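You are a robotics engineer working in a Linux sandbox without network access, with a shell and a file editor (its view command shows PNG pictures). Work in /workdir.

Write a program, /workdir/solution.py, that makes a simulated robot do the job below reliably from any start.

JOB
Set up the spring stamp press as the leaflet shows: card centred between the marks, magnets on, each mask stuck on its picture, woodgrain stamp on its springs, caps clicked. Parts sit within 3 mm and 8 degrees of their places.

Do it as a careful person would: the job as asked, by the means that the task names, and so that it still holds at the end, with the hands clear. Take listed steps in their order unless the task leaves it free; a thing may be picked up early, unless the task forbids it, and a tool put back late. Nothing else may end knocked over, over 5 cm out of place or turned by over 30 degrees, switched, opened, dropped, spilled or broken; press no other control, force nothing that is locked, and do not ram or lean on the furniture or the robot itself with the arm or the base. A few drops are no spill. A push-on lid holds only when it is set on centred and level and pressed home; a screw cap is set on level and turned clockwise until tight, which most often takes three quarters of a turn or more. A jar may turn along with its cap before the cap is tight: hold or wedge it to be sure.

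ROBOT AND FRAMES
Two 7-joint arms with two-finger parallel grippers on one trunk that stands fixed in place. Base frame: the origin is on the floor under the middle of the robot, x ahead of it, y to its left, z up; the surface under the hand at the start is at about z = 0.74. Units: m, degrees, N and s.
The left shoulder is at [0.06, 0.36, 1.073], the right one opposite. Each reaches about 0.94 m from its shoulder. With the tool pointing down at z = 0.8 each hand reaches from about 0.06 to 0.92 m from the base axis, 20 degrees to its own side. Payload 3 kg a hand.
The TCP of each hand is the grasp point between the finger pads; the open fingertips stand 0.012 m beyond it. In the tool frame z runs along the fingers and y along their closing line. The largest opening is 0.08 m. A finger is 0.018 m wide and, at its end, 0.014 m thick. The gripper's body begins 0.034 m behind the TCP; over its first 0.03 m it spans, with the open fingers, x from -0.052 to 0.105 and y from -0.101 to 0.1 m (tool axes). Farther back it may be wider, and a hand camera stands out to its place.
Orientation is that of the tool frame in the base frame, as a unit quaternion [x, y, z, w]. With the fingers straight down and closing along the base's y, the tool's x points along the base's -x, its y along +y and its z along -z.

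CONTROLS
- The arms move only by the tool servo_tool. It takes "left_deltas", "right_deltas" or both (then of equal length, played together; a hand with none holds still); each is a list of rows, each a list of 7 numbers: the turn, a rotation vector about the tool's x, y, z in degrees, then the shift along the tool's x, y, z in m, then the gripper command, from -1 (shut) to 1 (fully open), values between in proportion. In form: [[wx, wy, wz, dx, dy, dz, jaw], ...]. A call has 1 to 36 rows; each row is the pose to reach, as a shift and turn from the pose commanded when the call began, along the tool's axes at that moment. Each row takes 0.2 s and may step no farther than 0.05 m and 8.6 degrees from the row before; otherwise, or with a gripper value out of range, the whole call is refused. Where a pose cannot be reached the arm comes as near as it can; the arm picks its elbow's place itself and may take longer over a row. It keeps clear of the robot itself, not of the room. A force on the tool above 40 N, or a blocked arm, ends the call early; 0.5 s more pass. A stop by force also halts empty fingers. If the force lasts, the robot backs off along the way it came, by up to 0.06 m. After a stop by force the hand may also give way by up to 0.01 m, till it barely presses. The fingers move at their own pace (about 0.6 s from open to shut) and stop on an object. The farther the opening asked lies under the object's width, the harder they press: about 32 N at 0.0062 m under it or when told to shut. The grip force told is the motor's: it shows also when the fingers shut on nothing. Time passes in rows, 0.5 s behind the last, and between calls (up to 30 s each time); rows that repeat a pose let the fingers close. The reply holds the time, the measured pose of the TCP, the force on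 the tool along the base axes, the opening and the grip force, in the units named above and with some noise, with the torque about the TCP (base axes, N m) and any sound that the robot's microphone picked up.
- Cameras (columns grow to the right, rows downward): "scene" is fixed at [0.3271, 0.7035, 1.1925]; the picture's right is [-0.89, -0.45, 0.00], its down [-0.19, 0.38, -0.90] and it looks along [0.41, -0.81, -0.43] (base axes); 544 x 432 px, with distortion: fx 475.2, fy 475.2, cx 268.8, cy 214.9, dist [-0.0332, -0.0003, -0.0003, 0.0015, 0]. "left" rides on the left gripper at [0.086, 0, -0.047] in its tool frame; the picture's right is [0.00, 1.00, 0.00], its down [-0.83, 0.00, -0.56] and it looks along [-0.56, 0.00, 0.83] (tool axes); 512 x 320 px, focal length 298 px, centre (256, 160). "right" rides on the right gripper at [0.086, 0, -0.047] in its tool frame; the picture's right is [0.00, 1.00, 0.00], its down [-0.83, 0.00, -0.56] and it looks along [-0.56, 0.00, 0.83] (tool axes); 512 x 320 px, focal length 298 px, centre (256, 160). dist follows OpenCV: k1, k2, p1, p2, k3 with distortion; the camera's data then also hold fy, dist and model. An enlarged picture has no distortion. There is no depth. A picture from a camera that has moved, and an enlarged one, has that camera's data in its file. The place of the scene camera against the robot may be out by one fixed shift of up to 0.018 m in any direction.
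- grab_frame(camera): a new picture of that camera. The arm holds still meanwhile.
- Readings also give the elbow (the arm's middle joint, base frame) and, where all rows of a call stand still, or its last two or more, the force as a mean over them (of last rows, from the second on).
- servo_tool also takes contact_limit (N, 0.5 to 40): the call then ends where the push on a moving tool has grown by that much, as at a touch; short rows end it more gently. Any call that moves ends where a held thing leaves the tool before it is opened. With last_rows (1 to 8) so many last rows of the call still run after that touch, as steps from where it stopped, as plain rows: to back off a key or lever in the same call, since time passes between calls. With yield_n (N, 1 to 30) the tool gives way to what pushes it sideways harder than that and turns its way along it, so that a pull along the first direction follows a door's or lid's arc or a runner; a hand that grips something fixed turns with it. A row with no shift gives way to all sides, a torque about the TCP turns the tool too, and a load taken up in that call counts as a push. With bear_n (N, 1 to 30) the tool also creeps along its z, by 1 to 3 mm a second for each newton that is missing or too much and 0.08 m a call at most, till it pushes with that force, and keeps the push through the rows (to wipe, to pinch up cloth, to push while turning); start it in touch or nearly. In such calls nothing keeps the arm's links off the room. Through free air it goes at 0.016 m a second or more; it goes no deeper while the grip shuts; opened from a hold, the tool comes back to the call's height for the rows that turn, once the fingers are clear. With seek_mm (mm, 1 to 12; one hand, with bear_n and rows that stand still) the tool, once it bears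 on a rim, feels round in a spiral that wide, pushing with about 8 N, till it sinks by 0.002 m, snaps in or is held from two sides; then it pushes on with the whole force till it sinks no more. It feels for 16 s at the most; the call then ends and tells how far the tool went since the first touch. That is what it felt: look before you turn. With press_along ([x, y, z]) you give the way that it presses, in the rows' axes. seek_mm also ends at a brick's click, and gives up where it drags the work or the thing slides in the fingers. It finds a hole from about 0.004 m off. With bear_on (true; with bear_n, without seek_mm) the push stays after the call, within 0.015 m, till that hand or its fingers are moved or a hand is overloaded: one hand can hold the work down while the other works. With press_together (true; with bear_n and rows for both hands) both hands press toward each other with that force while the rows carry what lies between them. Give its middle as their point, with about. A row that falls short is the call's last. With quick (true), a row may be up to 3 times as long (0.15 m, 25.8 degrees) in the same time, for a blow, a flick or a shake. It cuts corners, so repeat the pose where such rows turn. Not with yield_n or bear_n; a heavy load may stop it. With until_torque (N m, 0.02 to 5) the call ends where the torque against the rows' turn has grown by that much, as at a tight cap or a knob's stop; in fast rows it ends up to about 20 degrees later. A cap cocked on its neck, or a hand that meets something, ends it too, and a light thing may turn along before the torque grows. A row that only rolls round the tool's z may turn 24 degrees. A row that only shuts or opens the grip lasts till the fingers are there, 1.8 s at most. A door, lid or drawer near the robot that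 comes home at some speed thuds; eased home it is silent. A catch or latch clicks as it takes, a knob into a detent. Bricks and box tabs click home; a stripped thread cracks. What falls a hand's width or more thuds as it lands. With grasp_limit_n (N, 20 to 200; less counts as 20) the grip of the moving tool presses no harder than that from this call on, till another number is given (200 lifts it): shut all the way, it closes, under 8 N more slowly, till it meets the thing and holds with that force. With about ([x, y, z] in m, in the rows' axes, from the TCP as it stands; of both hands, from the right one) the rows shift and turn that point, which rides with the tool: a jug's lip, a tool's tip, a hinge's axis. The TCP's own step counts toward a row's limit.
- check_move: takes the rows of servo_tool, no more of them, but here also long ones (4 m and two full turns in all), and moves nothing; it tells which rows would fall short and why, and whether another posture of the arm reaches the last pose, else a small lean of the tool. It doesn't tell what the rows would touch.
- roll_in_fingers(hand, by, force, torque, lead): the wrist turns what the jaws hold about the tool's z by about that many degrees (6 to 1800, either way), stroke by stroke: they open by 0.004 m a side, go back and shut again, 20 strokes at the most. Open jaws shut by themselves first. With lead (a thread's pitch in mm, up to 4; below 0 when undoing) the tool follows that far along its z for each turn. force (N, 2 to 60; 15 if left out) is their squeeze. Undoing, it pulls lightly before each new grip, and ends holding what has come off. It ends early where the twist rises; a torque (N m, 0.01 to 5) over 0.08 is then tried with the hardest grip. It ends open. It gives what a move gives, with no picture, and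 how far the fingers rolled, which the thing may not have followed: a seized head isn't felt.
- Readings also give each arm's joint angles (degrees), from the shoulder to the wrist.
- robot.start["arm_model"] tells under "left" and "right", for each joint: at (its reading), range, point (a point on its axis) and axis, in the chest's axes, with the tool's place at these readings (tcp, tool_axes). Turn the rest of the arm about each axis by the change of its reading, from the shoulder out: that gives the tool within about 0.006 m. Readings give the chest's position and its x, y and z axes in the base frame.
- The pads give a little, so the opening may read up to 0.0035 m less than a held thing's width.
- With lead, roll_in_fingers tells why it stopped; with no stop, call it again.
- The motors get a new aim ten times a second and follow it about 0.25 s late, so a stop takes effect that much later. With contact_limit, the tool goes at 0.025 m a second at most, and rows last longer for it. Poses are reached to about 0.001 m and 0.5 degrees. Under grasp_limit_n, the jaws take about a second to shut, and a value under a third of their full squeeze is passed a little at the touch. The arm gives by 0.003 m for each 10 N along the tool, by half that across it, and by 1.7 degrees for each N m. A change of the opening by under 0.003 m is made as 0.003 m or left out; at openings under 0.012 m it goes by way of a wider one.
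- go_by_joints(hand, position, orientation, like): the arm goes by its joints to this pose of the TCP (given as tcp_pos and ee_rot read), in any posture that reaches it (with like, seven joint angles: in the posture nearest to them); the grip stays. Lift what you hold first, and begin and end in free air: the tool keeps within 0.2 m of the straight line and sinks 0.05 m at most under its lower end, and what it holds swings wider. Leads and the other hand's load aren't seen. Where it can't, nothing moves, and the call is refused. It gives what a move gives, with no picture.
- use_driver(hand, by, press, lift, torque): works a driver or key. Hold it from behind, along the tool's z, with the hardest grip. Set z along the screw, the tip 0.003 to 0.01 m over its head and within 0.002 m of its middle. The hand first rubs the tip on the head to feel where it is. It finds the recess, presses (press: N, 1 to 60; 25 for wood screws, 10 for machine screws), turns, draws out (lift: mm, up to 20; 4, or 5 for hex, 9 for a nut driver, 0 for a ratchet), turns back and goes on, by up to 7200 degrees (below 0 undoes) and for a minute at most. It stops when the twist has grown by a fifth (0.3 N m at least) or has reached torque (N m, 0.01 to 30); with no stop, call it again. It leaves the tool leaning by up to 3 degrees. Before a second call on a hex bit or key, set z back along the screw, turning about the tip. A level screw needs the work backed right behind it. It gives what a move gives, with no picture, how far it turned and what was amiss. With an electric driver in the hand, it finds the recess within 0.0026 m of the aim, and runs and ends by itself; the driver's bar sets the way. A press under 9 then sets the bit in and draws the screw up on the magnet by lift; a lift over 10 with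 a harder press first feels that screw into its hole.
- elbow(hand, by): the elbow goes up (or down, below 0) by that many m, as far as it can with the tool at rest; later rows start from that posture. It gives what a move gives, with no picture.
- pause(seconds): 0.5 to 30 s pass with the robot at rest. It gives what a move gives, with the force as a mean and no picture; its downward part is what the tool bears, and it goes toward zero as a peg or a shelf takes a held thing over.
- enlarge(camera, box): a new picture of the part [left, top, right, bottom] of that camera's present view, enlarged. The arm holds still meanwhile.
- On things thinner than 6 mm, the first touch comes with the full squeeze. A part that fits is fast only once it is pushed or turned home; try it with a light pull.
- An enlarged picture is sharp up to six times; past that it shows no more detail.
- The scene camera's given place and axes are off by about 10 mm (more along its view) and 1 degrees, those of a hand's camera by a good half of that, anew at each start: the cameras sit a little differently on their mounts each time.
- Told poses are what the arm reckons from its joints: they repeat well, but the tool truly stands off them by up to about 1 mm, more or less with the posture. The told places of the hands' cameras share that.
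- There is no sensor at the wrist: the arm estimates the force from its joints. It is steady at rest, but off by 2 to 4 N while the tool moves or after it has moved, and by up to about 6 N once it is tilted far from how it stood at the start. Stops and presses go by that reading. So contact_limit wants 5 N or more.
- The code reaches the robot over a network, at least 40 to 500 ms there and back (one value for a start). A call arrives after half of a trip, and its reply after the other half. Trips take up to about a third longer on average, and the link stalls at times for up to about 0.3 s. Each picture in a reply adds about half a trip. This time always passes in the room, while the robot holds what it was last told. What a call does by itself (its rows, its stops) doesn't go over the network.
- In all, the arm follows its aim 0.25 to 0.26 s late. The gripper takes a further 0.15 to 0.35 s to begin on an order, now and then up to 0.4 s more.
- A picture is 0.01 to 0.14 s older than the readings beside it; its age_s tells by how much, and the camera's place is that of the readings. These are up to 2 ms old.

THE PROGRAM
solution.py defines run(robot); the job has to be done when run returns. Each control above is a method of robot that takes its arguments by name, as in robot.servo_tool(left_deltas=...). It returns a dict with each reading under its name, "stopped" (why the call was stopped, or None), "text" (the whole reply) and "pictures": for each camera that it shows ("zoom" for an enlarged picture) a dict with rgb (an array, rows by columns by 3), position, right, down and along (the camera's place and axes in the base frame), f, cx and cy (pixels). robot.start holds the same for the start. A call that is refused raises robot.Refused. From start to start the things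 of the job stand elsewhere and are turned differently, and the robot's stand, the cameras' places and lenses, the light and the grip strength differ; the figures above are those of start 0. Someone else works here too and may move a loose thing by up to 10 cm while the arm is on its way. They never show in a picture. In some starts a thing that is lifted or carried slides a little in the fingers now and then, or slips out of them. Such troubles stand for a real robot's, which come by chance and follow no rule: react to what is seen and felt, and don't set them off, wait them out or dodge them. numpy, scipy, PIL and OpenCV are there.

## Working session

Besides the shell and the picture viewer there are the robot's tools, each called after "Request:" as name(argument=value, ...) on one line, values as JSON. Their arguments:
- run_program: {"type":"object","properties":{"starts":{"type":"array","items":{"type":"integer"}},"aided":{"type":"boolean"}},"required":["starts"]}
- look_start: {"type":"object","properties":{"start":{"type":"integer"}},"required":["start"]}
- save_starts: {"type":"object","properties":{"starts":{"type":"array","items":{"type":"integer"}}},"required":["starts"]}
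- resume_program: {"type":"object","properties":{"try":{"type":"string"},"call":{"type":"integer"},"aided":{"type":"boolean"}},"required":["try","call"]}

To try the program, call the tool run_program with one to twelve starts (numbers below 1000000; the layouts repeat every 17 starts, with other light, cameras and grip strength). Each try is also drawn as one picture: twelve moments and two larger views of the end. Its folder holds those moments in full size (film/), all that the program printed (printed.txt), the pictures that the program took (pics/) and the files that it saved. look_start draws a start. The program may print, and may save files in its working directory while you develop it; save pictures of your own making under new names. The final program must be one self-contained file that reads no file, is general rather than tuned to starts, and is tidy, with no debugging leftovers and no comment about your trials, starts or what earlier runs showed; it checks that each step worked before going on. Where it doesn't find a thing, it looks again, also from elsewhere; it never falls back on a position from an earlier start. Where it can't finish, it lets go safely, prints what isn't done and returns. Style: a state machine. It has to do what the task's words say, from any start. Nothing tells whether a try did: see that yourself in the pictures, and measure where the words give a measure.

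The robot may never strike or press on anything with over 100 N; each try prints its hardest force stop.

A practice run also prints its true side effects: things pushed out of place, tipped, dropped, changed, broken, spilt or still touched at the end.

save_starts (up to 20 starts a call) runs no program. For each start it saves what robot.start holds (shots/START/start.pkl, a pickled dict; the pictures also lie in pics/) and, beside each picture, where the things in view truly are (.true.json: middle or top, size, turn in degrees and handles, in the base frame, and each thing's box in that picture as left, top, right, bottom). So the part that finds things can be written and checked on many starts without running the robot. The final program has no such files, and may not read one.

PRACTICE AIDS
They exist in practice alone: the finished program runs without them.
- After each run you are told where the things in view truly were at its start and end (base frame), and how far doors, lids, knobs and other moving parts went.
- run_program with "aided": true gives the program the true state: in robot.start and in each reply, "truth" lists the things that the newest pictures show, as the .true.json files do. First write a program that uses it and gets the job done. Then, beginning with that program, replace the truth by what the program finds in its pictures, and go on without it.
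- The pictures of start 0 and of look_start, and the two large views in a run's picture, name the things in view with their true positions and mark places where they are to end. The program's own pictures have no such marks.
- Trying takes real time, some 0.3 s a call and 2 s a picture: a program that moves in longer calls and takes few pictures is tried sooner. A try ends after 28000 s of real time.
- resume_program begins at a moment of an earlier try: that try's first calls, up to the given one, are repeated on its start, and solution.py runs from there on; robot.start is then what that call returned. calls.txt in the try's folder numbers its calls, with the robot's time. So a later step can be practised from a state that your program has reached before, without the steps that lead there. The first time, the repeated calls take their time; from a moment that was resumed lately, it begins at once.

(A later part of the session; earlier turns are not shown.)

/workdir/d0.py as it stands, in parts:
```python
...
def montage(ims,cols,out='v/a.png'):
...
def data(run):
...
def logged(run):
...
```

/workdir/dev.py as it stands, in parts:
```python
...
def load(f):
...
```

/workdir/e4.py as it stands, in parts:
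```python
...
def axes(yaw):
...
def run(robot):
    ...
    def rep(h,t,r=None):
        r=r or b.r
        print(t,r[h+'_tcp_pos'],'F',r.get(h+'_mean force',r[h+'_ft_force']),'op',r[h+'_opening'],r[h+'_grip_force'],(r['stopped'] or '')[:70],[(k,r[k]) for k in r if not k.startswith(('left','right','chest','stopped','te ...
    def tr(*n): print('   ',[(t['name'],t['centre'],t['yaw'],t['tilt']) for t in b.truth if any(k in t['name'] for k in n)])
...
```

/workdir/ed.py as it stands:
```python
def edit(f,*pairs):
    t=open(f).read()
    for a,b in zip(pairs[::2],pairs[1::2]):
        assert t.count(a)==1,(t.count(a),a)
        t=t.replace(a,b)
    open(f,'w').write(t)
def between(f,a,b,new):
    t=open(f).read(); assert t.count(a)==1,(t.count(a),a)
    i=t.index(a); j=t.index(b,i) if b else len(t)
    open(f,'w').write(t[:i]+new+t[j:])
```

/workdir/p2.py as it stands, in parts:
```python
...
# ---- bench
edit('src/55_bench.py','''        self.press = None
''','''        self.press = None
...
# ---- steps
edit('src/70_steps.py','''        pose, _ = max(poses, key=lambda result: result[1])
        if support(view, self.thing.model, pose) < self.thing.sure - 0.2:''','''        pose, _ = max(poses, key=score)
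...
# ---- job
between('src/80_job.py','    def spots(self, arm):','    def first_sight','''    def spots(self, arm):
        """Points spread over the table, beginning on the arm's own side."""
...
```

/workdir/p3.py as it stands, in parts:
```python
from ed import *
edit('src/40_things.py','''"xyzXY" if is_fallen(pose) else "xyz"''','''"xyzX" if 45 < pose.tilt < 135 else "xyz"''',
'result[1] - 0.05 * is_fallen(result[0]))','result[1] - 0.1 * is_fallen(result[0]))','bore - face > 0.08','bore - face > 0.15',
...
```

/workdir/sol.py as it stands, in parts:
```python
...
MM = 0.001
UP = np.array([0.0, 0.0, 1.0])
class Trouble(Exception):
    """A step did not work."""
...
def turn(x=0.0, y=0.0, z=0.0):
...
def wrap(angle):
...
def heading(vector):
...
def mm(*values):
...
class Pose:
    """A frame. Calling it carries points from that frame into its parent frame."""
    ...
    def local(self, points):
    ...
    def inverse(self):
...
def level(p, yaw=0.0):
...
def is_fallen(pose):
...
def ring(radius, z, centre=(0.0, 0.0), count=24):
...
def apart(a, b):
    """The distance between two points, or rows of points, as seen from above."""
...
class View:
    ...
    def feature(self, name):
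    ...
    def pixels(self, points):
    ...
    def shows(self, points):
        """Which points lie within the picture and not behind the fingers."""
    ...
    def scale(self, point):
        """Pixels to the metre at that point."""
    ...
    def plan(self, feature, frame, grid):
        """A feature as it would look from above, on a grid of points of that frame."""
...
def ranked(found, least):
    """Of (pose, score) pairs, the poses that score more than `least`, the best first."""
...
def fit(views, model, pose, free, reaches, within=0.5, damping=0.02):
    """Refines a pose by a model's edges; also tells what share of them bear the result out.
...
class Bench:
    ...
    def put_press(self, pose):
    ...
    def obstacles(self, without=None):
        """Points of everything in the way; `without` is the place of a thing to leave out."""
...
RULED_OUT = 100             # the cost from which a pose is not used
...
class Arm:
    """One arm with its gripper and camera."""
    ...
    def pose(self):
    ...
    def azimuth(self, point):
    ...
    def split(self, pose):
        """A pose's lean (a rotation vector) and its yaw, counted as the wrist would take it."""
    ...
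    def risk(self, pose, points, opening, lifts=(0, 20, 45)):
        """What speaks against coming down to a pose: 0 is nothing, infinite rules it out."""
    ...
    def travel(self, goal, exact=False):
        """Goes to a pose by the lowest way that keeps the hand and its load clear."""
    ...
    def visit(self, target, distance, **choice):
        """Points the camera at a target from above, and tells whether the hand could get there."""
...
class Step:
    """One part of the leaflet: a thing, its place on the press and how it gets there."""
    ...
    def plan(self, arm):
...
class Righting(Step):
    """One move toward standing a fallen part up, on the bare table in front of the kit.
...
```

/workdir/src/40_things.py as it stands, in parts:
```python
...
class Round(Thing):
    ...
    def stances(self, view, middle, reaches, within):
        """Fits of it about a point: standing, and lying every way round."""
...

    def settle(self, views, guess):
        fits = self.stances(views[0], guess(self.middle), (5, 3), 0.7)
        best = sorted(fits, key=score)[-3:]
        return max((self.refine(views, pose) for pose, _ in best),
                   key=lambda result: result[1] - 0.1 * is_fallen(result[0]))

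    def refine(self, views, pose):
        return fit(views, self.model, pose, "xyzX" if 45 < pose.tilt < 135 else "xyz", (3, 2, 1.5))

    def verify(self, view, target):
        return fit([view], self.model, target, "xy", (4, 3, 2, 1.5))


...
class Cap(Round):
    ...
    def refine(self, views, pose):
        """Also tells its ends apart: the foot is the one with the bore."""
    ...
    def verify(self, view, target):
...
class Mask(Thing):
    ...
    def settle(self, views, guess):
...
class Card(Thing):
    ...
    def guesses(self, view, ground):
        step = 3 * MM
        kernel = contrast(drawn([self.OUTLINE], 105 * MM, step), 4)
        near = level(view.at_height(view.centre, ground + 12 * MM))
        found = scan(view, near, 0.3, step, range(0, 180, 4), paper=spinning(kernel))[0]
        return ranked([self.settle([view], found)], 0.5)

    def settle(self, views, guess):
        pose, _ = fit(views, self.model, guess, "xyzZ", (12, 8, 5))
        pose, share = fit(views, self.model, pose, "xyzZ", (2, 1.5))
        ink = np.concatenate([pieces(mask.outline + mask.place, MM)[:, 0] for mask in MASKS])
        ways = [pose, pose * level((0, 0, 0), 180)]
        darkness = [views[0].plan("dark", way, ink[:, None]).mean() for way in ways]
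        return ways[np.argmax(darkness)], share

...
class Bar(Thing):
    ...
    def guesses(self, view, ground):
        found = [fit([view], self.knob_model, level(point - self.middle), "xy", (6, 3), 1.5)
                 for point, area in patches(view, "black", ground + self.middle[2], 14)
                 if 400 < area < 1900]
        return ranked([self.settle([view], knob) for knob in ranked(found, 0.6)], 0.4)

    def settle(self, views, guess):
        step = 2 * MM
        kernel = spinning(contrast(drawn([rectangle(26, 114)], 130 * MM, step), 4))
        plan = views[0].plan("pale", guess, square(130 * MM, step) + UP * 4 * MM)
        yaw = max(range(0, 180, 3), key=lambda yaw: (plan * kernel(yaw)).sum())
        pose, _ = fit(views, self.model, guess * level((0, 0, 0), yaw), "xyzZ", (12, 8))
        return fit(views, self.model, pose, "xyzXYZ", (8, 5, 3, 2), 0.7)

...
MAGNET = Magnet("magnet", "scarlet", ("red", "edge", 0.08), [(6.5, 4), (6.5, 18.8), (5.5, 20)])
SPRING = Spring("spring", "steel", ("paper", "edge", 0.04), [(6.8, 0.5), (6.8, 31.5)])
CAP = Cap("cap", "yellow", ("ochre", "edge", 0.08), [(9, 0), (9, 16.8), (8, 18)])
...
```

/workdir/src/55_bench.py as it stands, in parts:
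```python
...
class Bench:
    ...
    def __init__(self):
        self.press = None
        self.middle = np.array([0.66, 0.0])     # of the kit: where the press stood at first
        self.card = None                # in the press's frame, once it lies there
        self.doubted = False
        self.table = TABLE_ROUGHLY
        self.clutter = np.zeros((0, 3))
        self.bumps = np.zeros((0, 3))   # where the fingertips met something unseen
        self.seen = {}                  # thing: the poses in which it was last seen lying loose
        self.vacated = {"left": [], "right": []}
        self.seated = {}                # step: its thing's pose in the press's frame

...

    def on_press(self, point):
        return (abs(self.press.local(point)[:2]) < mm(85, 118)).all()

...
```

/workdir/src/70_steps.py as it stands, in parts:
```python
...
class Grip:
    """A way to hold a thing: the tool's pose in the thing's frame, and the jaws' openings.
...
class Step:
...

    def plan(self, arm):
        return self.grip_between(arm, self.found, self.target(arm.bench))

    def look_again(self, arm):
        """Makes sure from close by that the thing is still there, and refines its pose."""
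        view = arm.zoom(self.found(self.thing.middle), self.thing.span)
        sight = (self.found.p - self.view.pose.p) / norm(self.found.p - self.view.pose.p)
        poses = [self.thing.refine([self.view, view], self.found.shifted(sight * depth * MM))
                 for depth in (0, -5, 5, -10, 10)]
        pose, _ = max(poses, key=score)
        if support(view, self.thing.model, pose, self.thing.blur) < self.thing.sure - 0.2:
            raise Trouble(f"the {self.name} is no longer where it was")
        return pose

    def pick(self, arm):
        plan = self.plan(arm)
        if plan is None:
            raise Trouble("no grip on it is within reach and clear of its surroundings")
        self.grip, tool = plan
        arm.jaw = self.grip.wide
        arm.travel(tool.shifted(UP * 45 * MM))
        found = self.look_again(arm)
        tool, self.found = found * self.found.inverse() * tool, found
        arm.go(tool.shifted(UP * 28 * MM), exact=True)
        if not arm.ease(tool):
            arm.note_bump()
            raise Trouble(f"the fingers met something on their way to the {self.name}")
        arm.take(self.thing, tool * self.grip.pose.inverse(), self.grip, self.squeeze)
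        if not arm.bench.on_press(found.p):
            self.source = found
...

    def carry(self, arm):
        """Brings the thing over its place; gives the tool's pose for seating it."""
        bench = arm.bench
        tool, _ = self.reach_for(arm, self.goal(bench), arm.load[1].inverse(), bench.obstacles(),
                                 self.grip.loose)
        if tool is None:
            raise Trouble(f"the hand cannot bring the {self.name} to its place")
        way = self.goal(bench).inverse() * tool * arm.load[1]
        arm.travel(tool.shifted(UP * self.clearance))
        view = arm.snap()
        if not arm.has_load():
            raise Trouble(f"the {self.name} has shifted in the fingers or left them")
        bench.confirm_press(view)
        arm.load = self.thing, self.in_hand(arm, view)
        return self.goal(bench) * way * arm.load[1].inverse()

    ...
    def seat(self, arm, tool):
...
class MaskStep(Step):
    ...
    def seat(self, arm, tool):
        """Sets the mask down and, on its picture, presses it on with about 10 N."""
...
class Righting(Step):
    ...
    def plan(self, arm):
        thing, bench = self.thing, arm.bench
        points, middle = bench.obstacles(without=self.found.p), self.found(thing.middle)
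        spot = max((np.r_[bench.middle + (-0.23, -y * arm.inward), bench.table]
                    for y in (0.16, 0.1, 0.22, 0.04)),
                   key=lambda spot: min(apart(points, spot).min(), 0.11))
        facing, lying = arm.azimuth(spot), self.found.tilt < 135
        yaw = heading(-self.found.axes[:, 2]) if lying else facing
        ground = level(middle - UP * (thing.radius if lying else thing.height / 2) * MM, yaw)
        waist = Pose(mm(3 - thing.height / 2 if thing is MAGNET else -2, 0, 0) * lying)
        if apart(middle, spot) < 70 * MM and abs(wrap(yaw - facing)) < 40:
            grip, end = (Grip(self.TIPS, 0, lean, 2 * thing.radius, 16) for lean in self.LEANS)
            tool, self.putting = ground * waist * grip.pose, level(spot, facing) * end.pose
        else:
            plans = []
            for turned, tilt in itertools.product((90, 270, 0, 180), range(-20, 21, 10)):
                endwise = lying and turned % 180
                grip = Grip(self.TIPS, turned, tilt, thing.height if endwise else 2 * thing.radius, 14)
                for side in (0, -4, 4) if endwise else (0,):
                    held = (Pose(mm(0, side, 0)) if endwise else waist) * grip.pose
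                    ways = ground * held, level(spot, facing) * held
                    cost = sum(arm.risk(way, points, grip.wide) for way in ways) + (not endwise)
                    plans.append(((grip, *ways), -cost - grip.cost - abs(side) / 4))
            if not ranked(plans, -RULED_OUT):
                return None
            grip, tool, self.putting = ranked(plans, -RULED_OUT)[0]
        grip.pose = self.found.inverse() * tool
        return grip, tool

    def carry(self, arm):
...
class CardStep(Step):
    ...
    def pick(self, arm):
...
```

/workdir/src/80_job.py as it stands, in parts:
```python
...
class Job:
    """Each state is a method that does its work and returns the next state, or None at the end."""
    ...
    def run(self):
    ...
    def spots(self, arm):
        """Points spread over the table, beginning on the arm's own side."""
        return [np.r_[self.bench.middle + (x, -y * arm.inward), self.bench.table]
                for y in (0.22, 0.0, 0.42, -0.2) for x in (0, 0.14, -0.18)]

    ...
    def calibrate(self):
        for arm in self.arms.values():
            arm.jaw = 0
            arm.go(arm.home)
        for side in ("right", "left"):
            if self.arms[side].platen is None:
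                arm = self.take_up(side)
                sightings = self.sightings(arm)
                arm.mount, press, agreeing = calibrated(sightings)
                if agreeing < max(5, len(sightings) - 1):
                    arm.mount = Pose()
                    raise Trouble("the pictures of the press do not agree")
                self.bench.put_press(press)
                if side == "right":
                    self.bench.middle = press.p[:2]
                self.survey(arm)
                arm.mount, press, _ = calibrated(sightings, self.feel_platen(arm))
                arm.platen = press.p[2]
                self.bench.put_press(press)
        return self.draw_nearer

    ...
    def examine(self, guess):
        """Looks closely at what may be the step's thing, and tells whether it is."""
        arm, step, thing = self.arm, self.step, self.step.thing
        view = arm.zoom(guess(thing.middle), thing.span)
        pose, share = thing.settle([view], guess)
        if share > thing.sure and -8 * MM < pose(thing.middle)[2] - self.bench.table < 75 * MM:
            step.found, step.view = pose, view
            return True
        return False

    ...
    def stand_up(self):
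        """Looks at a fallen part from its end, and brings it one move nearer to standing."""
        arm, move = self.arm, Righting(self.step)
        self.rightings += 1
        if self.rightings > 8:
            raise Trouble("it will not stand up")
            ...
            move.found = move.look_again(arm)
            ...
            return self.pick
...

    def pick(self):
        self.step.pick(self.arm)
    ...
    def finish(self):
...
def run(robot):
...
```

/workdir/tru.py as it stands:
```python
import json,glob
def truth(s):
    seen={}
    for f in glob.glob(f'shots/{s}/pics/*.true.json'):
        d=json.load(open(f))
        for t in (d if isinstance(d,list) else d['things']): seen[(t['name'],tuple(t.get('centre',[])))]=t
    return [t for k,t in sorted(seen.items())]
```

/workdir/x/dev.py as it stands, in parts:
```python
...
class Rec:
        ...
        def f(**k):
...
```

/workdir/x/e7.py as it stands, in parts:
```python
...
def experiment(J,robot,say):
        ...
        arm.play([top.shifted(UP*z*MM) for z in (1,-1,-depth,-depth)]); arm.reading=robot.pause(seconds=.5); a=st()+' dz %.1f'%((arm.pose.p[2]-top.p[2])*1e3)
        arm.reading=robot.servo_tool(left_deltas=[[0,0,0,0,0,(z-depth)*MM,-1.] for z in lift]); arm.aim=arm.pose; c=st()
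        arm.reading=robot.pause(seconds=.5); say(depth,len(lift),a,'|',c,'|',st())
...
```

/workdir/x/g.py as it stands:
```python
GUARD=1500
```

```bash
cd /workdir; ./S
```

```text
== runs/040_start2
   4 #2 !! calibrate:card ValueError('operands could not be broadcast together with shapes (3,) (2,) ')
   4 #2 CRASH 80, in new
  File "solution.py", line 1693, in calibrate
  File "solution.py", line 1645, in sightings
  File "solution.py", line 1635, in first_sight
  File "solution.py", line 1635, in <lambda>
  File "solution.py", line 127, in apart
ValueError: operands could not be broadcast together with shapes (3,) (2,) 
   4 #2 END real 3 ['card', 'far magnet', 'near magnet', 'far spring', 'near spring', 'stamp bar', 'far cap', 'near cap'] card 202.2/-6 mag 472.6 525.
== runs/040_start3
   4 #2 !! calibrate:card ValueError('operands could not be broadcast together with shapes (3,) (2,) ')
   4 #2 CRASH 80, in new
  File "solution.py", line 1693, in calibrate
  File "solution.py", line 1645, in sightings
  File "solution.py", line 1635, in first_sight
  File "solution.py", line 1635, in <lambda>
  File "solution.py", line 127, in apart
ValueError: operands could not be broadcast together with shapes (3,) (2,) 
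   4 #2 END real 4 ['card', 'far magnet', 'near magnet', 'far spring', 'near spring', 'stamp bar', 'far cap', 'near cap'] card 206.9/29 mag 411.7 443.
== runs/040_start5
   3 #2 !! calibrate:card ValueError('operands could not be broadcast together with shapes (3,) (2,) ')
   3 #2 CRASH 80, in new
  File "solution.py", line 1693, in calibrate
  File "solution.py", line 1645, in sightings
  File "solution.py", line 1635, in first_sight
  File "solution.py", line 1635, in <lambda>
  File "solution.py", line 127, in apart
ValueError: operands could not be broadcast together with shapes (3,) (2,) 
   3 #2 END real 3 ['card', 'far magnet', 'near magnet', 'far spring', 'near spring', 'stamp bar', 'far cap', 'near cap'] card 233.6/4 mag 460.0 503.8
== runs/040_start8
   4 #2 !! calibrate:card ValueError('operands could not be broadcast together with shapes (3,) (2,) ')
   4 #2 CRASH 80, in new
  File "solution.py", line 1693, in calibrate
  File "solution.py", line 1645, in sightings
  File "solution.py", line 1635, in first_sight
  File "solution.py", line 1635, in <lambda>
  File "solution.py", line 127, in apart
ValueError: operands could not be broadcast together with shapes (3,) (2,) 
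   4 #2 END real 3 ['card', 'far magnet', 'near magnet', 'far spring', 'near spring', 'stamp bar', 'far cap', 'near cap'] card 222.8/-7 mag 503.2 555.
```

```bash
cd /workdir; python3 - <<'P'
from ed import *
edit('src/55_bench.py','np.array([0.66, 0.0])     # of','np.array([0.66, 0, 0])    # of')
edit('src/80_job.py','np.r_[self.bench.middle + (x, -y * arm.inward), self.bench.table]','self.bench.spot(x, -y * arm.inward)','self.bench.middle = press.p[:2]','self.bench.middle = press.p')
edit('src/55_bench.py','    def on_press(','''    def spot(self, x, y):
        """The point of the table that lies so far from the middle of the kit."""
        return np.array([self.middle[0] + x, self.middle[1] + y, self.table])

    def on_press(''')
edit('src/70_steps.py','''max((np.r_[bench.middle + (-0.23, -y * arm.inward), bench.table]
                    for y in (0.16, 0.1, 0.22, 0.04)),''','''max((bench.spot(-0.23, -y * arm.inward) for y in (0.16, 0.1, 0.22, 0.04)),''')
P
cat > fake.py <<'P'
# offline smoke test: kinematic robot that hands back the nearest logged picture. usage: python3 fake.py 039_start9 [module]
import sys,pickle,numpy as np,importlib,time,os
from scipy.spatial.transform import Rotation as R
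class Fake:
    class Refused(Exception): pass
    def __init__(s,run):
        s.log=[e for e in pickle.load(open('/workdir/runs/%s/data.pkl'%run,'rb'))['log'] if 'tool' in e]; s.start=pickle.load(open('/workdir/shots/%s/start.pkl'%(int(run.split('start')[1])%17),'rb')); s.r={k:v for k,v in s.start.items() if k!='pictures'}; s.i=0; s.n=0
    def out(s,**k): s.n+=1; s.r['clock']+=.5; return dict(s.r,stopped=None,**k)
    def servo_tool(s,**k):
        h='left' if 'left_deltas' in k else 'right'; rows=np.array(k[h+'_deltas']); d=rows[-1]; q=R.from_quat(s.r[h+'_ee_rot'])
        z=np.vstack([np.zeros(7),rows]); assert np.linalg.norm(np.diff(z[:,3:6],axis=0),axis=1).max()<.05 and max(np.degrees((R.from_rotvec(a[:3],degrees=True).inv()*R.from_rotvec(b[:3],degrees=True)).magnitude()) for a,b in zip(z,z[1:]))<8.6
        s.r[h+'_tcp_pos']=list(s.r[h+'_tcp_pos']+q.apply(d[3:6])); s.r[h+'_ee_rot']=list((q*R.from_rotvec(d[:3],degrees=True)).as_quat()); s.r['clock']+=.2*len(rows)
        s.r[h+'_opening']=(d[6]+1)*.04 if d[6]>-1 or not s.width() else s.width()-.0005; return s.out()
    width=staticmethod(lambda:0)
    def pause(s,**k): return s.out()
    def pic(s,h,zoom):
        q=R.from_quat(s.r[h+'_ee_rot']); c=[(np.linalg.norm(e['tool'][0]-s.r[h+'_tcp_pos'])+.1*(q.inv()*R.from_matrix(e['tool'][1])).magnitude()+.0004*abs(i-s.i),i) for i,e in enumerate(s.log) if e['side']==h and (e['pic']['f']>320 or not zoom) and (zoom or e['pic']['f']<320)]
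        s.i=min(c)[1]; return s.log[s.i]['pic']
    def grab_frame(s,camera): return s.out(pictures={camera:s.pic(camera,0)})
    def enlarge(s,camera,box): return s.out(pictures={'zoom':s.pic(camera,1)})
if __name__=='__main__':
    import sol; f=Fake(sys.argv[1]); J=sol.Job(f); f.width=lambda:J.arm.width if J.arm and J.arm.load else 0
    old=sol.Arm.feel
    def feel(a,*g,**k): old(a,*g,**k); return .008 if a.platen is None else .001
    sol.Arm.feel=feel; seq=[]; J.ATTEMPTS=3
    while J.steps:
        J.state=J.calibrate if J.arm is None else J.begin
        while J.state and J.state.__name__!='finish':
            seq.append(J.state.__name__[:5])
            try: J.state=J.state()
            except sol.Trouble as t: seq.append('!'+str(t)[-22:]); J.state=J.recover
        if J.steps: seq.append('SKIP '+J.steps.pop(0).name); J.bench.card=J.bench.card or sol.level((0,0,.001)); J.arm.load=None
    J.finish(); print(' '.join(seq).replace('find pick carry seat check check begin','OK')[:int(os.environ.get('N',1500))])
P
./build && time python3 fake.py 039_start9 2>&1 | tail -8
```

```text
                     ~~~~~~~~~~~~~~~~~~^^^^^^^^^^^^^^^^^^^^^^^^^^^^^
  File "/workdir/fake.py", line 20, in enlarge
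    def enlarge(s,camera,box): return s.out(pictures={'zoom':s.pic(camera,1)})
                                                             ~~~~~^^^^^^^^^^
  File "/workdir/fake.py", line 18, in pic
    s.i=min(c)[1]; return s.log[s.i]['pic']
        ~~~^^^
ValueError: min() iterable argument is empty
real	0m21.132s
user	0m20.875s
sys	0m0.588s
```

```bash
cd /workdir; sed -i "s/and (e\['pic'\]\['f'\]>320 or not zoom) and (zoom or e\['pic'\]\['f'\]<320)\]/and (zoom or e['pic']['f']<320)]/; s/+.0004\*abs(i-s.i),i)/+.0004*abs(i-s.i)+.03*(zoom and e['pic']['f']<320),i)/" fake.py; time python3 fake.py 039_start9 2>&1 | tail -8; cat > t26.py <<'P'
from d0 import *
import fake
f=fake.Fake('039_start9'); J=Job(f); a=J.arm=J.arms['right']; b=J.bench; b.clutter=pickle.load(open('runs/039_start9/data.pkl','rb'))['clutter']; b.put_press(level((.676,-.113,.756),-88)); b.middle=np.array([.716,-.116,.756])
for T in (CAP,SPRING,MAGNET):
  for p,yaw,t in (((.75,-.207,.749),-10,90),((.486,-.276,.749),190,90),((.486,-.276,.749),10,90),((.486,-.276,.749),10,180),((.8,-.3,.749),70,180)):
    s=Step(T.name,T,mm(0,0,0)); s.found=Pose(p,turn(z=yaw)@turn(y=t))*Pose(-T.middle); m=Righting(s); r=m.plan(a)
    if r: e=m.putting*r[0].pose.inverse(); print(T.name,t,'w',r[0].width,'tool',r[1].p,r[1].axes[:,2].round(2),'end',e(T.middle),e.axes[:,2].round(2))
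    else: print(T.name,None)
P
python3 t26.py | cut -c1-150 | head -10
```

```text
calib !the press do not agree recov calib !the press do not agree recov calib !the press do not agree recov SKIP card begin find pick carry seat check centr check check begin OK !ss is not where it was recov calib !the press do not agree recov calib !the press do not agree recov SKIP beech mask begin find pick !no longer where it was recov calib !the press do not agree recov calib !the press do not agree recov SKIP birch mask begin find pick !no longer where it was recov calib !the press do not agree recov calib !the press do not agree recov SKIP maple mask begin find pick !o the small acorn mask recov calib !the press do not agree recov calib !the press do not agree recov SKIP small acorn mask begin find pick !no longer where it was recov calib !the press do not agree recov calib !the press do not agree recov SKIP large acorn mask begin find pick !no longer where it was recov calib !the press do not agree recov calib !the press do not agree recov SKIP far spring begin find pick !no longer where it was recov calib !the press do not agree recov calib !the press do not agree recov SKIP near spring begin audit begin find pick carry seat check centr check check begin OK OK find pick carry seat check check pick !no longer where it was recov calib !the press do not agree recov SKIP far cap begin find pick carry seat check check find stand !ar of its surroundings recov calib !the press do not agree recov SKIP near cap
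cap None
cap 90 w 0.018000000000000002 tool [ 0.4809 -0.2769  0.7579] [ 0.52  0.09 -0.85] end [ 0.4827 -0.3362  0.7508] [-0.19 -0.01  0.98]
cap 90 w 0.018000000000000002 tool [ 0.486 -0.276  0.755] [-0.  0. -1.] end [ 0.486 -0.336  0.749] [-1.   -0.06  0.  ]
cap 180 w 0.018000000000000002 tool [ 0.4828 -0.2762  0.7579] [ 0.53  0.03 -0.85] end [ 0.4823 -0.3362  0.7528] [-0.98 -0.06 -0.19]
cap 180 w 0.018000000000000002 tool [ 0.8   -0.3    0.755] [ 0.  0. -1.] end [ 0.486 -0.336  0.749] [ 0.  0. -1.]
spring None
spring 90 w 0.0136 tool [ 0.4809 -0.2769  0.7601] [ 0.52  0.09 -0.85] end [ 0.4805 -0.3363  0.7504] [-0.19 -0.01  0.98]
spring 90 w 0.0315 tool [ 0.486  -0.276   0.7572] [-0.  0. -1.] end [ 0.486  -0.336   0.7468] [-1.   -0.06  0.  ]
spring 180 w 0.0136 tool [ 0.4828 -0.2762  0.7511] [ 0.53  0.03 -0.85] end [ 0.4889 -0.3358  0.7541] [-0.98 -0.06 -0.19]
spring 180 w 0.0136 tool [ 0.8    -0.3     0.7482] [ 0.  0. -1.] end [ 0.486  -0.336   0.7558] [ 0.  0. -1.]
real	1m35.428s
user	1m35.028s
sys	0m0.864s
```

```bash
cd /workdir; cat > p4.py <<'P'
from ed import *
between('src/40_things.py','''    def refine(self, views, pose):
        """Also tells its ends apart''','''    def verify(self, view, target):
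        return fit([view], self.model, target, "xyz", (4''','''    def settle(self, view, guess):
        """Also tells its ends apart: the foot is the one with the bore."""
        pose, share = super().settle(view, guess)
        facing = pose if pose.local(view.pose.p)[2] > self.middle[2] else pose * self.FLIP
        bore, face = (view.plan("dark", facing, ring(radius, 18)[:, None]).mean()
                      for radius in (2.5, 6))
        return facing * self.FLIP if bore - face > 0.15 else facing, share

''')
edit('src/40_things.py','''    def settle(self, views, guess):
        fits = self.stances(views[0], guess(self.middle), (5, 3), 0.7)
        best = sorted(fits, key=score)[-3:]
        return max((self.refine(views, pose) for pose, _ in best),''','''    def settle(self, view, guess):
        best = sorted(self.stances(view, guess(self.middle), (5, 3), 0.7), key=score)[-3:]
        return max((self.refine([view], pose) for pose, _ in best),''',
'''    def settle(self, views, guess):
        view, step = views[0], 0.5 * MM
''','''    def settle(self, view, guess):
        views, step = [view], 0.5 * MM
''','''self.settle([view], found)''','''self.settle(view, found)''','''    def settle(self, views, guess):
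        pose, _ = fit(views, self.model, guess, "xyzZ", (12, 8, 5))
        pose, share = fit(views, self.model''','''    def settle(self, view, guess):
        pose, _ = fit([view], self.model, guess, "xyzZ", (12, 8, 5))
        pose, share = fit([view], self.model''','''[views[0].plan("dark", way''','''[view.plan("dark", way''','self.settle([view], knob)','self.settle(view, knob)',
'''    def settle(self, views, guess):
        step = 2 * MM''','''    def settle(self, view, guess):
        step = 2 * MM''','''views[0].plan("pale"''','''view.plan("pale"''','''fit(views, self.model, guess * level((0, 0, 0), yaw)''','''fit([view], self.model, guess * level((0, 0, 0), yaw)''',
'''fit(views, self.model, pose, "xyzXYZ", (8, 5''','''fit([view], self.model, pose, "xyzXYZ", (8, 5''')
edit('src/80_job.py','thing.settle([view], guess)','thing.settle(view, guess)')
between('src/80_job.py','''        arm, move = self.arm, Righting''','    def pick(self)','''        arm, found = self.arm, self.step.found
        self.rightings += 1
        if self.rightings > 8:
            raise Trouble("it will not stand up")
        along = arm.inward * (heading(found.axes[:, 2]) - arm.azimuth(found.p))
        if arm.visit(found.p, 0.2, yaws=(along, along + 180), tilts=(5, 15)):
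            self.examine(found)
        if not is_fallen(self.step.found):
            return self.pick
        move = Righting(self.step)
        move.pick(arm)
        move.seat(arm, move.carry(arm))
        return self.find

''')
between('src/70_steps.py','''    def plan(self, arm):
        thing, bench = self.thing, arm.bench
        points, middle''','''    def carry(self, arm):
        arm.travel(self.putting''','''    def plan(self, arm):
        thing, bench = self.thing, arm.bench
        points, middle = bench.obstacles(without=self.found.p), self.found(thing.middle)
        spot = max((bench.spot(-0.23, -y * arm.inward) for y in (0.16, 0.1, 0.22, 0.04)),
                   key=lambda spot: min(apart(points, spot).min(), 0.11))
        front, lying = level(spot, arm.azimuth(spot)), self.found.tilt < 135
        ground = level(middle - UP * (thing.radius if lying else thing.height / 2) * MM,
                       heading(-self.found.axes[:, 2]) if lying else front.yaw)
        waist = Pose(mm(-7 if thing is MAGNET else -2, 0, 0) * lying)
        if apart(middle, spot) < 70 * MM and abs(wrap(ground.yaw - front.yaw)) < 40:
            grip, end = (Grip(self.TIPS, 0, lean, 2 * thing.radius, 16) for lean in self.LEANS)
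            plans = [((grip, waist * grip.pose, 0, front * end.pose), 0)]
        else:
            plans = []
            for yaw, tilt, skew, side in itertools.product(range(0, 360, 90), (-20, 0, 20),
                                                           (0, -15, 15), (0, -5, 5)):
                endwise = lying and yaw % 180
                grip = Grip(self.TIPS, yaw, tilt, thing.height if endwise else 2 * thing.radius, 14)
                held = (Pose(mm(0, side, 0)) if endwise else waist) * grip.pose
                cost = sum(arm.risk(way * held, points, grip.wide, (0, 25))
                           for way in (ground * level((0, 0, 0), skew), front))
                cost += grip.cost + (not endwise) + abs(skew) / 10 + abs(side) / 4
                plans.append(((grip, held, skew, front * held), -cost))
        for grip, held, skew, self.putting in ranked(plans, -RULED_OUT):
            grip.pose = self.found.inverse() * ground * held
            return grip, ground * level((0, 0, 0), skew) * held
        return None

''')
P
python3 p4.py; ./build; time python3 t26.py | cut -c1-150 | head -2; ./build x/dev.py x/log.py x/nomask.py x/drop.py x/g.py
```

```text
cap 90 w 0.018000000000000002 tool [ 0.7504 -0.212   0.755 ] [-0.  0. -1.] end [ 0.486 -0.336  0.749] [-1.   -0.06  0.  ]
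cap 90 w 0.018000000000000002 tool [ 0.4809 -0.2769  0.7579] [ 0.52  0.09 -0.85] end [ 0.4827 -0.3362  0.7508] [-0.19 -0.01  0.98]
real	0m4.295s
user	0m4.320s
sys	0m0.168s
```

Request:
run_program(starts=[2,3,5,8], aided=true)

```text
start 2: the program ran to its end; ended at 824 s after 422 calls; force stops 0; side effects: none; picture: runs/041_start2/film.png
truly, at the start (base frame, m): spring stamp press middle [0.705, -0.005, 0.773], turned -92.0 degrees; stamped card panel middle [0.591, 0.162, 0.764], turned -98.0 degrees; blue maple mask middle [0.826, 0.15, 0.756], turned -106.0 degrees; blue birch mask middle [0.823, 0.246, 0.756], turned -61.0 degrees; blue beech mask middle [0.821, 0.198, 0.756], turned -76.0 degrees; blue large acorn mask middle [0.767, 0.222, 0.756], turned -101.0 degrees; blue small acorn mask middle [0.769, 0.162, 0.756], turned -76.0 degrees; woodgrain stamp bar middle [0.548, -0.281, 0.759], turned 4.0 degrees; coil spring middle [0.817, -0.294, 0.764], turned -82.0 degrees; red knob magnet middle [0.708, -0.31, 0.758], turned -82.0 degrees; coil spring middle [0.837, -0.35, 0.764], turned 156.0 degrees; red knob magnet middle [0.716, -0.364, 0.758], turned -82.0 degrees; yellow post cap middle [0.744, -0.304, 0.757], turned -159.0 degrees; yellow post cap middle [0.771, -0.355, 0.757], turned -82.0 degrees; peg board middle [0.767, -0.329, 0.75], turned -82.0 degrees; stamp rest middle [0.71, -0.18, 0.75], turned -90.0 degrees
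truly, at the end (base frame, m): spring stamp press middle [0.705, -0.005, 0.773], turned -92.0 degrees; stamped card panel middle [0.706, -0.005, 0.756], turned -91.0 degrees; blue maple mask middle [0.826, 0.15, 0.756], turned -106.0 degrees; blue birch mask middle [0.823, 0.246, 0.756], turned -61.0 degrees; blue beech mask middle [0.821, 0.198, 0.756], turned -76.0 degrees; blue large acorn mask middle [0.767, 0.222, 0.756], turned -101.0 degrees; blue small acorn mask middle [0.769, 0.162, 0.756], turned -76.0 degrees; woodgrain stamp bar middle [0.548, -0.281, 0.759], turned 4.0 degrees; coil spring middle [0.87, -0.204, 0.747], turned -86.0 degrees; red knob magnet middle [0.649, -0.046, 0.767], turned -149.0 degrees; coil spring middle [0.805, -0.009, 0.768], turned -175.0 degrees; red knob magnet middle [0.761, 0.034, 0.767], turned -68.0 degrees; yellow post cap middle [0.744, -0.304, 0.757], turned -159.0 degrees; yellow post cap middle [0.771, -0.355, 0.757], turned -82.0 degrees; acorn cut-out middle [0.635, 0.418, 0.769], turned -90.0 degrees; card rest middle [0.599, 0.161, 0.752], turned -99.0 degrees
far magnet: DROP at [ 0.735 -0.133  0.842]
near magnet: the fingers met something on their way to the near magnet
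near magnet: no grip on it is within reach and clear of its surroundings
far spring: DROP at [ 0.813 -0.221  0.844]
near spring: it is nowhere to be seen
near spring: it is nowhere to be seen
near spring: no grip on it is within reach and clear of its surroundings
Not done: near spring, stamp bar, far cap, near cap

start 3: the program ran to its end; ended at 1032 s after 489 calls; force stops 0; side effects: none; picture: runs/041_start3/film.png
truly, at the start (base frame, m): spring stamp press middle [0.66, 0.022, 0.773], turned -96.0 degrees; stamped card panel middle [0.583, 0.214, 0.764], turned -67.0 degrees; blue maple mask middle [0.823, 0.18, 0.756], turned -115.0 degrees; blue birch mask middle [0.834, 0.275, 0.756], turned -70.0 degrees; blue beech mask middle [0.824, 0.228, 0.756], turned -85.0 degrees; blue large acorn mask middle [0.774, 0.26, 0.756], turned -110.0 degrees; blue small acorn mask middle [0.768, 0.2, 0.756], turned -85.0 degrees; woodgrain stamp bar middle [0.697, -0.134, 0.776], turned -91.0 degrees; coil spring middle [0.793, -0.284, 0.764], turned -95.0 degrees; red knob magnet middle [0.719, -0.221, 0.758], turned -123.0 degrees; coil spring middle [0.782, -0.327, 0.764], turned -123.0 degrees; red knob magnet middle [0.69, -0.267, 0.758], turned -123.0 degrees; yellow post cap middle [0.765, -0.252, 0.757], turned -123.0 degrees; yellow post cap middle [0.717, -0.295, 0.757], turned -122.0 degrees; stamp rest middle [0.697, -0.134, 0.75], turned -91.0 degrees; peg board middle [0.751, -0.274, 0.75], turned -123.0 degrees
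truly, at the end (base frame, m): spring stamp press middle [0.66, 0.022, 0.773], turned -96.0 degrees; stamped card panel middle [0.661, 0.024, 0.756], turned -95.0 degrees; blue maple mask middle [0.823, 0.18, 0.756], turned -115.0 degrees; blue birch mask middle [0.834, 0.275, 0.756], turned -70.0 degrees; blue beech mask middle [0.824, 0.228, 0.756], turned -85.0 degrees; blue large acorn mask middle [0.774, 0.26, 0.756], turned -110.0 degrees; blue small acorn mask middle [0.768, 0.2, 0.756], turned -85.0 degrees; woodgrain stamp bar middle [0.697, -0.134, 0.776], turned -91.0 degrees; coil spring middle [0.826, -0.178, 0.747], turned -84.0 degrees; red knob magnet middle [0.6, -0.014, 0.767], turned -99.0 degrees; coil spring middle [0.561, 0.032, 0.768], turned -75.0 degrees; red knob magnet middle [0.719, 0.059, 0.767], turned -178.0 degrees; yellow post cap middle [0.765, -0.252, 0.757], turned -123.0 degrees; yellow post cap middle [0.717, -0.295, 0.757], turned -122.0 degrees; card rest middle [0.591, 0.217, 0.752], turned -68.0 degrees; acorn cut-out middle [0.705, 0.392, 0.769], turned -90.0 degrees
far magnet: DROP at [ 0.708 -0.065  0.836]
far spring: DROP at [ 0.78  -0.172  0.827]
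near spring: the right arm fell short
near spring: the right arm fell short
Not done: near spring, stamp bar, far cap, near cap

start 5: the program ran to its end; ended at 300 s after 176 calls; force stops 0; side effects: none; picture: runs/041_start5/film.png
truly, at the start (base frame, m): spring stamp press middle [0.666, 0.047, 0.773], turned -88.0 degrees; stamped card panel middle [0.62, 0.276, 0.764], turned -84.0 degrees; blue maple mask middle [0.804, 0.21, 0.756], turned -100.0 degrees; blue birch mask middle [0.792, 0.305, 0.756], turned -55.0 degrees; blue beech mask middle [0.794, 0.257, 0.756], turned -70.0 degrees; blue large acorn mask middle [0.738, 0.276, 0.756], turned -95.0 degrees; blue small acorn mask middle [0.746, 0.216, 0.756], turned -70.0 degrees; woodgrain stamp bar middle [0.692, -0.121, 0.776], turned -82.0 degrees; coil spring middle [0.728, -0.284, 0.764], turned -121.0 degrees; red knob magnet middle [0.634, -0.227, 0.758], turned -121.0 degrees; coil spring middle [0.7, -0.331, 0.764], turned -121.0 degrees; red knob magnet middle [0.606, -0.274, 0.758], turned -121.0 degrees; yellow post cap middle [0.681, -0.256, 0.757], turned -121.0 degrees; yellow post cap middle [0.648, -0.317, 0.757], turned -19.0 degrees; acorn cut-out middle [0.655, 0.392, 0.769], turned -90.0 degrees; acorn cut-out middle [0.585, 0.468, 0.769], turned -90.0 degrees
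truly, at the end (base frame, m): spring stamp press middle [0.666, 0.047, 0.773], turned -88.0 degrees; stamped card panel middle [0.667, 0.048, 0.756], turned -88.0 degrees; blue maple mask middle [0.804, 0.21, 0.756], turned -100.0 degrees; blue birch mask middle [0.792, 0.305, 0.756], turned -55.0 degrees; blue beech mask middle [0.794, 0.257, 0.756], turned -70.0 degrees; blue large acorn mask middle [0.738, 0.276, 0.756], turned -95.0 degrees; blue small acorn mask middle [0.746, 0.216, 0.756], turned -70.0 degrees; woodgrain stamp bar middle [0.692, -0.121, 0.776], turned -82.0 degrees; coil spring middle [0.727, -0.284, 0.764], turned -121.0 degrees; red knob magnet middle [0.582, -0.221, 0.749], turned -161.0 degrees; coil spring middle [0.699, -0.33, 0.764], turned -121.0 degrees; red knob magnet middle [0.569, -0.242, 0.748], turned -175.0 degrees; yellow post cap middle [0.68, -0.256, 0.757], turned -121.0 degrees; yellow post cap middle [0.648, -0.317, 0.757], turned -19.0 degrees; acorn cut-out middle [0.655, 0.392, 0.769], turned -90.0 degrees; card rest middle [0.63, 0.277, 0.752], turned -84.0 degrees
far magnet: DROP at [ 0.624 -0.215  0.842]
far magnet: the far magnet is no longer where it was
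far magnet: the fingers met something on their way to the far magnet
Not done: far magnet, near magnet, far spring, near spring, stamp bar, far cap, near cap

start 8: the program ran to its end; ended at 1039 s after 675 calls; force stops 0; side effects: none; picture: runs/041_start8/film.png
truly, at the start (base frame, m): spring stamp press middle [0.753, 0.024, 0.773], turned -91.0 degrees; stamped card panel middle [0.668, 0.23, 0.764], turned -98.0 degrees; blue maple mask middle [0.827, 0.202, 0.756], turned -116.0 degrees; blue birch mask middle [0.842, 0.313, 0.755], turned -99.0 degrees; blue beech mask middle [0.83, 0.25, 0.756], turned -86.0 degrees; blue large acorn mask middle [0.781, 0.284, 0.756], turned -111.0 degrees; blue small acorn mask middle [0.773, 0.224, 0.756], turned -86.0 degrees; woodgrain stamp bar middle [0.738, -0.132, 0.776], turned -83.0 degrees; coil spring middle [0.808, -0.251, 0.764], turned -65.0 degrees; red knob magnet middle [0.708, -0.297, 0.758], turned -65.0 degrees; coil spring middle [0.841, -0.311, 0.764], turned 79.0 degrees; red knob magnet middle [0.73, -0.346, 0.758], turned -65.0 degrees; yellow post cap middle [0.758, -0.274, 0.757], turned -65.0 degrees; yellow post cap middle [0.78, -0.323, 0.757], turned -65.0 degrees; acorn cut-out middle [0.705, 0.392, 0.769], turned -90.0 degrees; green beech leaf cut-out middle [0.775, 0.392, 0.787], turned -90.0 degrees
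truly, at the end (base frame, m): spring stamp press middle [0.713, 0.024, 0.773], turned -91.0 degrees; stamped card panel middle [0.714, 0.025, 0.756], turned -91.0 degrees; blue maple mask middle [0.827, 0.202, 0.756], turned -116.0 degrees; blue birch mask middle [0.842, 0.313, 0.755], turned -99.0 degrees; blue beech mask middle [0.83, 0.25, 0.756], turned -86.0 degrees; blue large acorn mask middle [0.781, 0.284, 0.756], turned -111.0 degrees; blue small acorn mask middle [0.773, 0.224, 0.756], turned -86.0 degrees; woodgrain stamp bar middle [0.712, 0.024, 0.791], turned -91.0 degrees; coil spring middle [0.813, 0.022, 0.768], turned 59.0 degrees; red knob magnet middle [0.656, -0.015, 0.767], turned -65.0 degrees; coil spring middle [0.85, -0.067, 0.747], turned 0.0 degrees; red knob magnet middle [0.769, 0.065, 0.767], turned -51.0 degrees; yellow post cap middle [0.813, 0.022, 0.802], turned -37.0 degrees; yellow post cap middle [0.523, -0.074, 0.749], turned -58.0 degrees; acorn cut-out middle [0.635, 0.468, 0.769], turned -90.0 degrees; acorn cut-out middle [0.705, 0.392, 0.769], turned -90.0 degrees
far magnet: the right arm was stopped: stopped in row 3 (right hand): the held thing left the tool; the commanded pose is now the measured one
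far spring: DROP at [ 0.825 -0.11   0.832]
far spring: the far spring is no longer where it was
near spring: it is nowhere to be seen
far spring: the far spring did not go over its post
far cap: DROP at [ 0.787 -0.231  0.843]
near cap: it will not stand up
near cap: it will not stand up
near cap: it will not stand up
Not done: near cap
```

```bash
cd /workdir; ./S
```

```text
== runs/041_start2
 220 #105 !! carry:far magnet ('DROP at [ 0.735 -0.133  0.842]')
 302 #151 !! stand_up:near magnet ('the fingers met something on their way to the near magnet')
 330 #168 !! stand_up:near magnet ('no grip on it is within reach and clear of its surroundings')
 380 #194 STAND (747.9 -126.4 751.9 | -135.0 t90.0) [-0.68 -0.74  0.  ] (477.0 -165.0 748.0 y-56.0 t100) (761.0 34.0 767.0 y-68.0 t0) -> find
 412 #211 STAND (486.0 -161.7 747.2 | -135.0 t90.0) [-0.92 -0.4   0.  ] (472.0 -47.0 748.0 y-42.0 t100) (761.0 34.0 767.0 y-68.0 t0) -> find
 447 #227 STAND (479.6 -40.4 747.3 | 180.0 t90.0) [-0.78 -0.63  0.  ] (473.0 -165.0 748.0 y-55.0 t100) (761.0 34.0 767.0 y-68.0 t0) -> find
 480 #243 STAND (481.6 -161.1 747.7 | 180.0 t90.0) [-0.9  -0.44  0.  ] (474.0 -166.0 750.0 y-117.0 t0) (761.0 34.0 767.0 y-68.0 t0) -> find
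 539 #276 !! carry:far spring ('DROP at [ 0.813 -0.221  0.844]')
 686 #351 !! find:near spring ('it is nowhere to be seen')
 766 #391 !! find:near spring ('it is nowhere to be seen')
 800 #410 !! stand_up:near spring ('no grip on it is within reach and clear of its surroundings')
 824 #422 END real 1006 ['near spring', 'stamp bar', 'far cap', 'near cap'] card 1.0/1 mag 1.3 2.2
== runs/041_start3
 320 #145 !! carry:far magnet ('DROP at [ 0.708 -0.065  0.836]')
 379 #171 STAND (782.8 -49.3 752.4 | 0.0 t90.0) [ 0.99 -0.1   0.  ] (719.0 -221.0 758.0 y-123.0 t0) (432.0 -138.0 748.0 y121.0 t101) -> find
 415 #188 STAND (439.3 -132.2 748.1 | -135.0 t90.0) [-0.84 -0.55  0.  ] (719.0 -221.0 758.0 y-123.0 t0) (430.0 -137.0 750.0 y127.0 t0) -> find
 619 #289 !! carry:far spring ('DROP at [ 0.78  -0.172  0.827]')
 789 #372 !! find:near spring ('the right arm fell short')
 857 #406 !! find:near spring ('the right arm fell short')
 989 #470   check (-1.8 1.3 0.0 | -0.0) err(1.7 2.7 -0.6) -> pick
1032 #489 END real 1207 ['near spring', 'stamp bar', 'far cap', 'near cap'] card 2.2/1 mag 2.7 2.1
== runs/041_start5
 220 #124 !! carry:far magnet ('DROP at [ 0.624 -0.215  0.842]')
 248 #141 !! stand_up:far magnet ('the far magnet is no longer where it was')
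 281 #164 !! stand_up:far magnet ('the fingers met something on their way to the far magnet')
 300 #176 END real 365 ['far magnet', 'near magnet', 'far spring', 'near spring', 'stamp bar', 'far cap', 'near cap'] card 1.4/0 mag 227.3 250.1
== runs/041_start8
 205 #118     STOP row 3 (right hand): the held thing left the tool
 304 #187 !! carry:far spring ('DROP at [ 0.825 -0.11   0.832]')
 325 #202 !! pick:far spring ('the far spring is no longer where it was')
 412 #258 !! find:near spring ('it is nowhere to be seen')
 473 #297   check (-1.3 1.7 0.0 | 0.0) err(0.1 0.9 -0.5) -> pick
 515 #328 AUDIT ['far spring']
 552 #353 !! seat:far spring ('the far spring did not go over its post')
 624 #401   check (0.7 -0.7 -3.8 | -0.3 t3.5) err(-1.5 -0.2 4.5 y0.5 t3/5) -> pick
 660 #425   check (1.1 -0.5 -4.5 | 0.2 t3.9) err(-1.3 -0.4 3.8 y-0.1 t4/5) -> pick
 711 #458 !! carry:far cap ('DROP at [ 0.787 -0.231  0.843]')
 806 #516 STAND (694.1 -127.2 754.1 | 74.6 t90.0) [0.49 0.87 0.  ] (813.0 22.0 802.0 y-37.0 t0) (523.0 -194.0 749.0 y-71.0 t87) -> find
 832 #532 STAND (533.0 -189.8 746.6 | -144.0 t90.0) [-0.94 -0.34 -0.  ] (813.0 22.0 802.0 y-37.0 t0) (522.0 -75.0 749.0 y-59.0 t87) -> find
 855 #548 STAND (531.1 -68.1 746.6 | -139.7 t90.0) [-0.85 -0.53 -0.  ] (813.0 22.0 802.0 y-37.0 t0) (523.0 -194.0 749.0 y-73.0 t87) -> find
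 879 #564 STAND (533.6 -190.5 746.7 | -144.5 t90.0) [-0.95 -0.31 -0.  ] (813.0 22.0 802.0 y-37.0 t0) (523.0 -75.0 749.0 y-57.0 t89) -> find
 903 #580 STAND (532.1 -68.6 746.8 | -139.0 t90.0) [-0.83 -0.55 -0.  ] (813.0 22.0 802.0 y-37.0 t0) (522.0 -195.0 749.0 y-71.0 t88) -> find
 927 #596 STAND (532.2 -190.6 746.8 | -173.1 t90.0) [-0.94 -0.34 -0.  ] (813.0 22.0 802.0 y-37.0 t0) (523.0 -75.0 749.0 y-58.0 t87) -> find
 950 #612 STAND (531.9 -68.9 746.4 | -139.4 t90.0) [-0.84 -0.54 -0.  ] (813.0 22.0 802.0 y-37.0 t0) (523.0 -195.0 749.0 y-72.0 t87) -> find
 974 #628 STAND (533.5 -190.7 746.4 | -144.2 t90.0) [-0.95 -0.32 -0.  ] (813.0 22.0 802.0 y-37.0 t0) (523.0 -74.0 749.0 y-58.0 t87) -> find
 976 #631 !! stand_up:near cap ('it will not stand up')
 996 #646 !! stand_up:near cap ('it will not stand up')
1016 #661 !! stand_up:near cap ('it will not stand up')
1039 #675 END real 1356 ['near cap'] card 1.4/0 mag 2.5 1.3
```

```bash
cd /workdir
./L 041 | sed -n '/start8/,$p' | awk '$1>=300 && $1<=600' | grep -v "feel\|held\|conf" | sed 's/ card (.*) ->/ ->/' | cut -c1-110; cat > t27.py <<'P'
from d0 import *
ims=[]
for s,c in ((2,(.87,-.204,.747)),(3,(.826,-.178,.747)),(8,(.85,-.067,.747))):
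    V=logged('041_start%d'%s); c=np.array(c)
    W=[v for v in V if v.tag.startswith('find:near spring') and v.shows(c[None])[0]]; W.sort(key=lambda v:-v.scale(c))
    for v in (W[0],[w for w in W if w.f<320][0]):
        h=int(v.scale(c)*.05); cut=lambda im:cv2.resize(cv2.getRectSubPix(im,(2*h,2*h),tuple(v.pixels(c))),(200,200),interpolation=cv2.INTER_CUBIC)
        ims+=[cut((v.rgb*255).astype(np.uint8))]
    ims+=[cut(v.feature('steel'))]
V=logged('041_start8')
for v in [v for v in V if v.tag.startswith(('check:','audit')) and v.f>400 and ('spring' in v.tag or 'audit' in v.tag)][:7]:
    ims.append(cv2.resize((v.rgb[:,96:416]*255).astype(np.uint8),(200,200),interpolation=cv2.INTER_AREA))
montage(ims,6)
P
python3 t27.py
```

```text
 300 #185   pick (842.4 -309.9 745.0 | 0.0) err(2.4 0.1 -34.0) op 0.0137 hand yaw 15 tilt 20 
 304 #187 !! carry:far spring Trouble('DROP at [ 0.825 -0.11   0.832]')
 315 #195   check None None -> find
 320 #200 find:far spring (812.7 -243.4 734.3 | 0.0) err(4.7 7.6 -13.7)
 325 #202 !! pick:far spring Trouble('the far spring is no longer where it was')
 339 #212   check None None -> find
 346 #217 find:far spring (812.3 -254.5 738.7 | 0.0) err(4.3 -3.5 -9.3)
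 356 #223   pick (807.3 -251.1 747.4 | 0.0) err(0.3 -0.1 -30.6) op 0.0133 hand yaw -75 tilt 20 
 379 #236   check (0.5 0.4 0.0 | -0.0) err(-0.6 0.8 -0.5) -> begin
 412 #258 !! find:near spring Trouble('it is nowhere to be seen')
 425 #268   check None None -> find
 436 #277 find:near spring (816.5 23.6 758.9 | 0.0) err(0.5 1.6 6.9)
 449 #283   pick (817.7 24.5 757.2 | 0.0) err(1.7 2.5 -24.8) op 0.0131 hand yaw 30 tilt 25 
 473 #297   check (-1.3 1.7 0.0 | 0.0) err(0.1 0.9 -0.5) -> pick
 484 #303   pick (615.7 27.5 753.4 | -91.1) err(1.7 0.5 -28.6) op 0.0131 hand yaw 14 tilt -25 
 507 #320   check (-0.5 0.0 0.0 | 0.0) err(0.5 0.8 -0.5) -> begin
 515 #328 AUDIT ['far spring']
 535 #343 find:far spring (614.2 27.8 758.5 | 0.0) err(0.2 0.8 6.5)
 546 #349   pick (611.9 26.6 756.0 | 0.0) err(-3.1 -0.4 -26.0) op 0.0133 hand yaw 15 tilt 25 
 552 #353 !! seat:far spring Trouble('the far spring did not go over its post')
 566 #363   -> carry
 586 #376   check (0.2 -0.4 0.0 | -0.0) err(0.1 -0.0 -0.5) -> begin
 588 #379 find:stamp bar (737.4 -132.1 759.1 | 97.0 t0.6) err(-0.8 -0.0 -1.4 y180.0 t1/0)
 599 #385   pick (737.2 -132.1 760.0 | 97.0 t0.2) err(-0.8 -0.0 -30.5 y-180.0) op 0.0292 hand yaw 22 tilt -0 
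```

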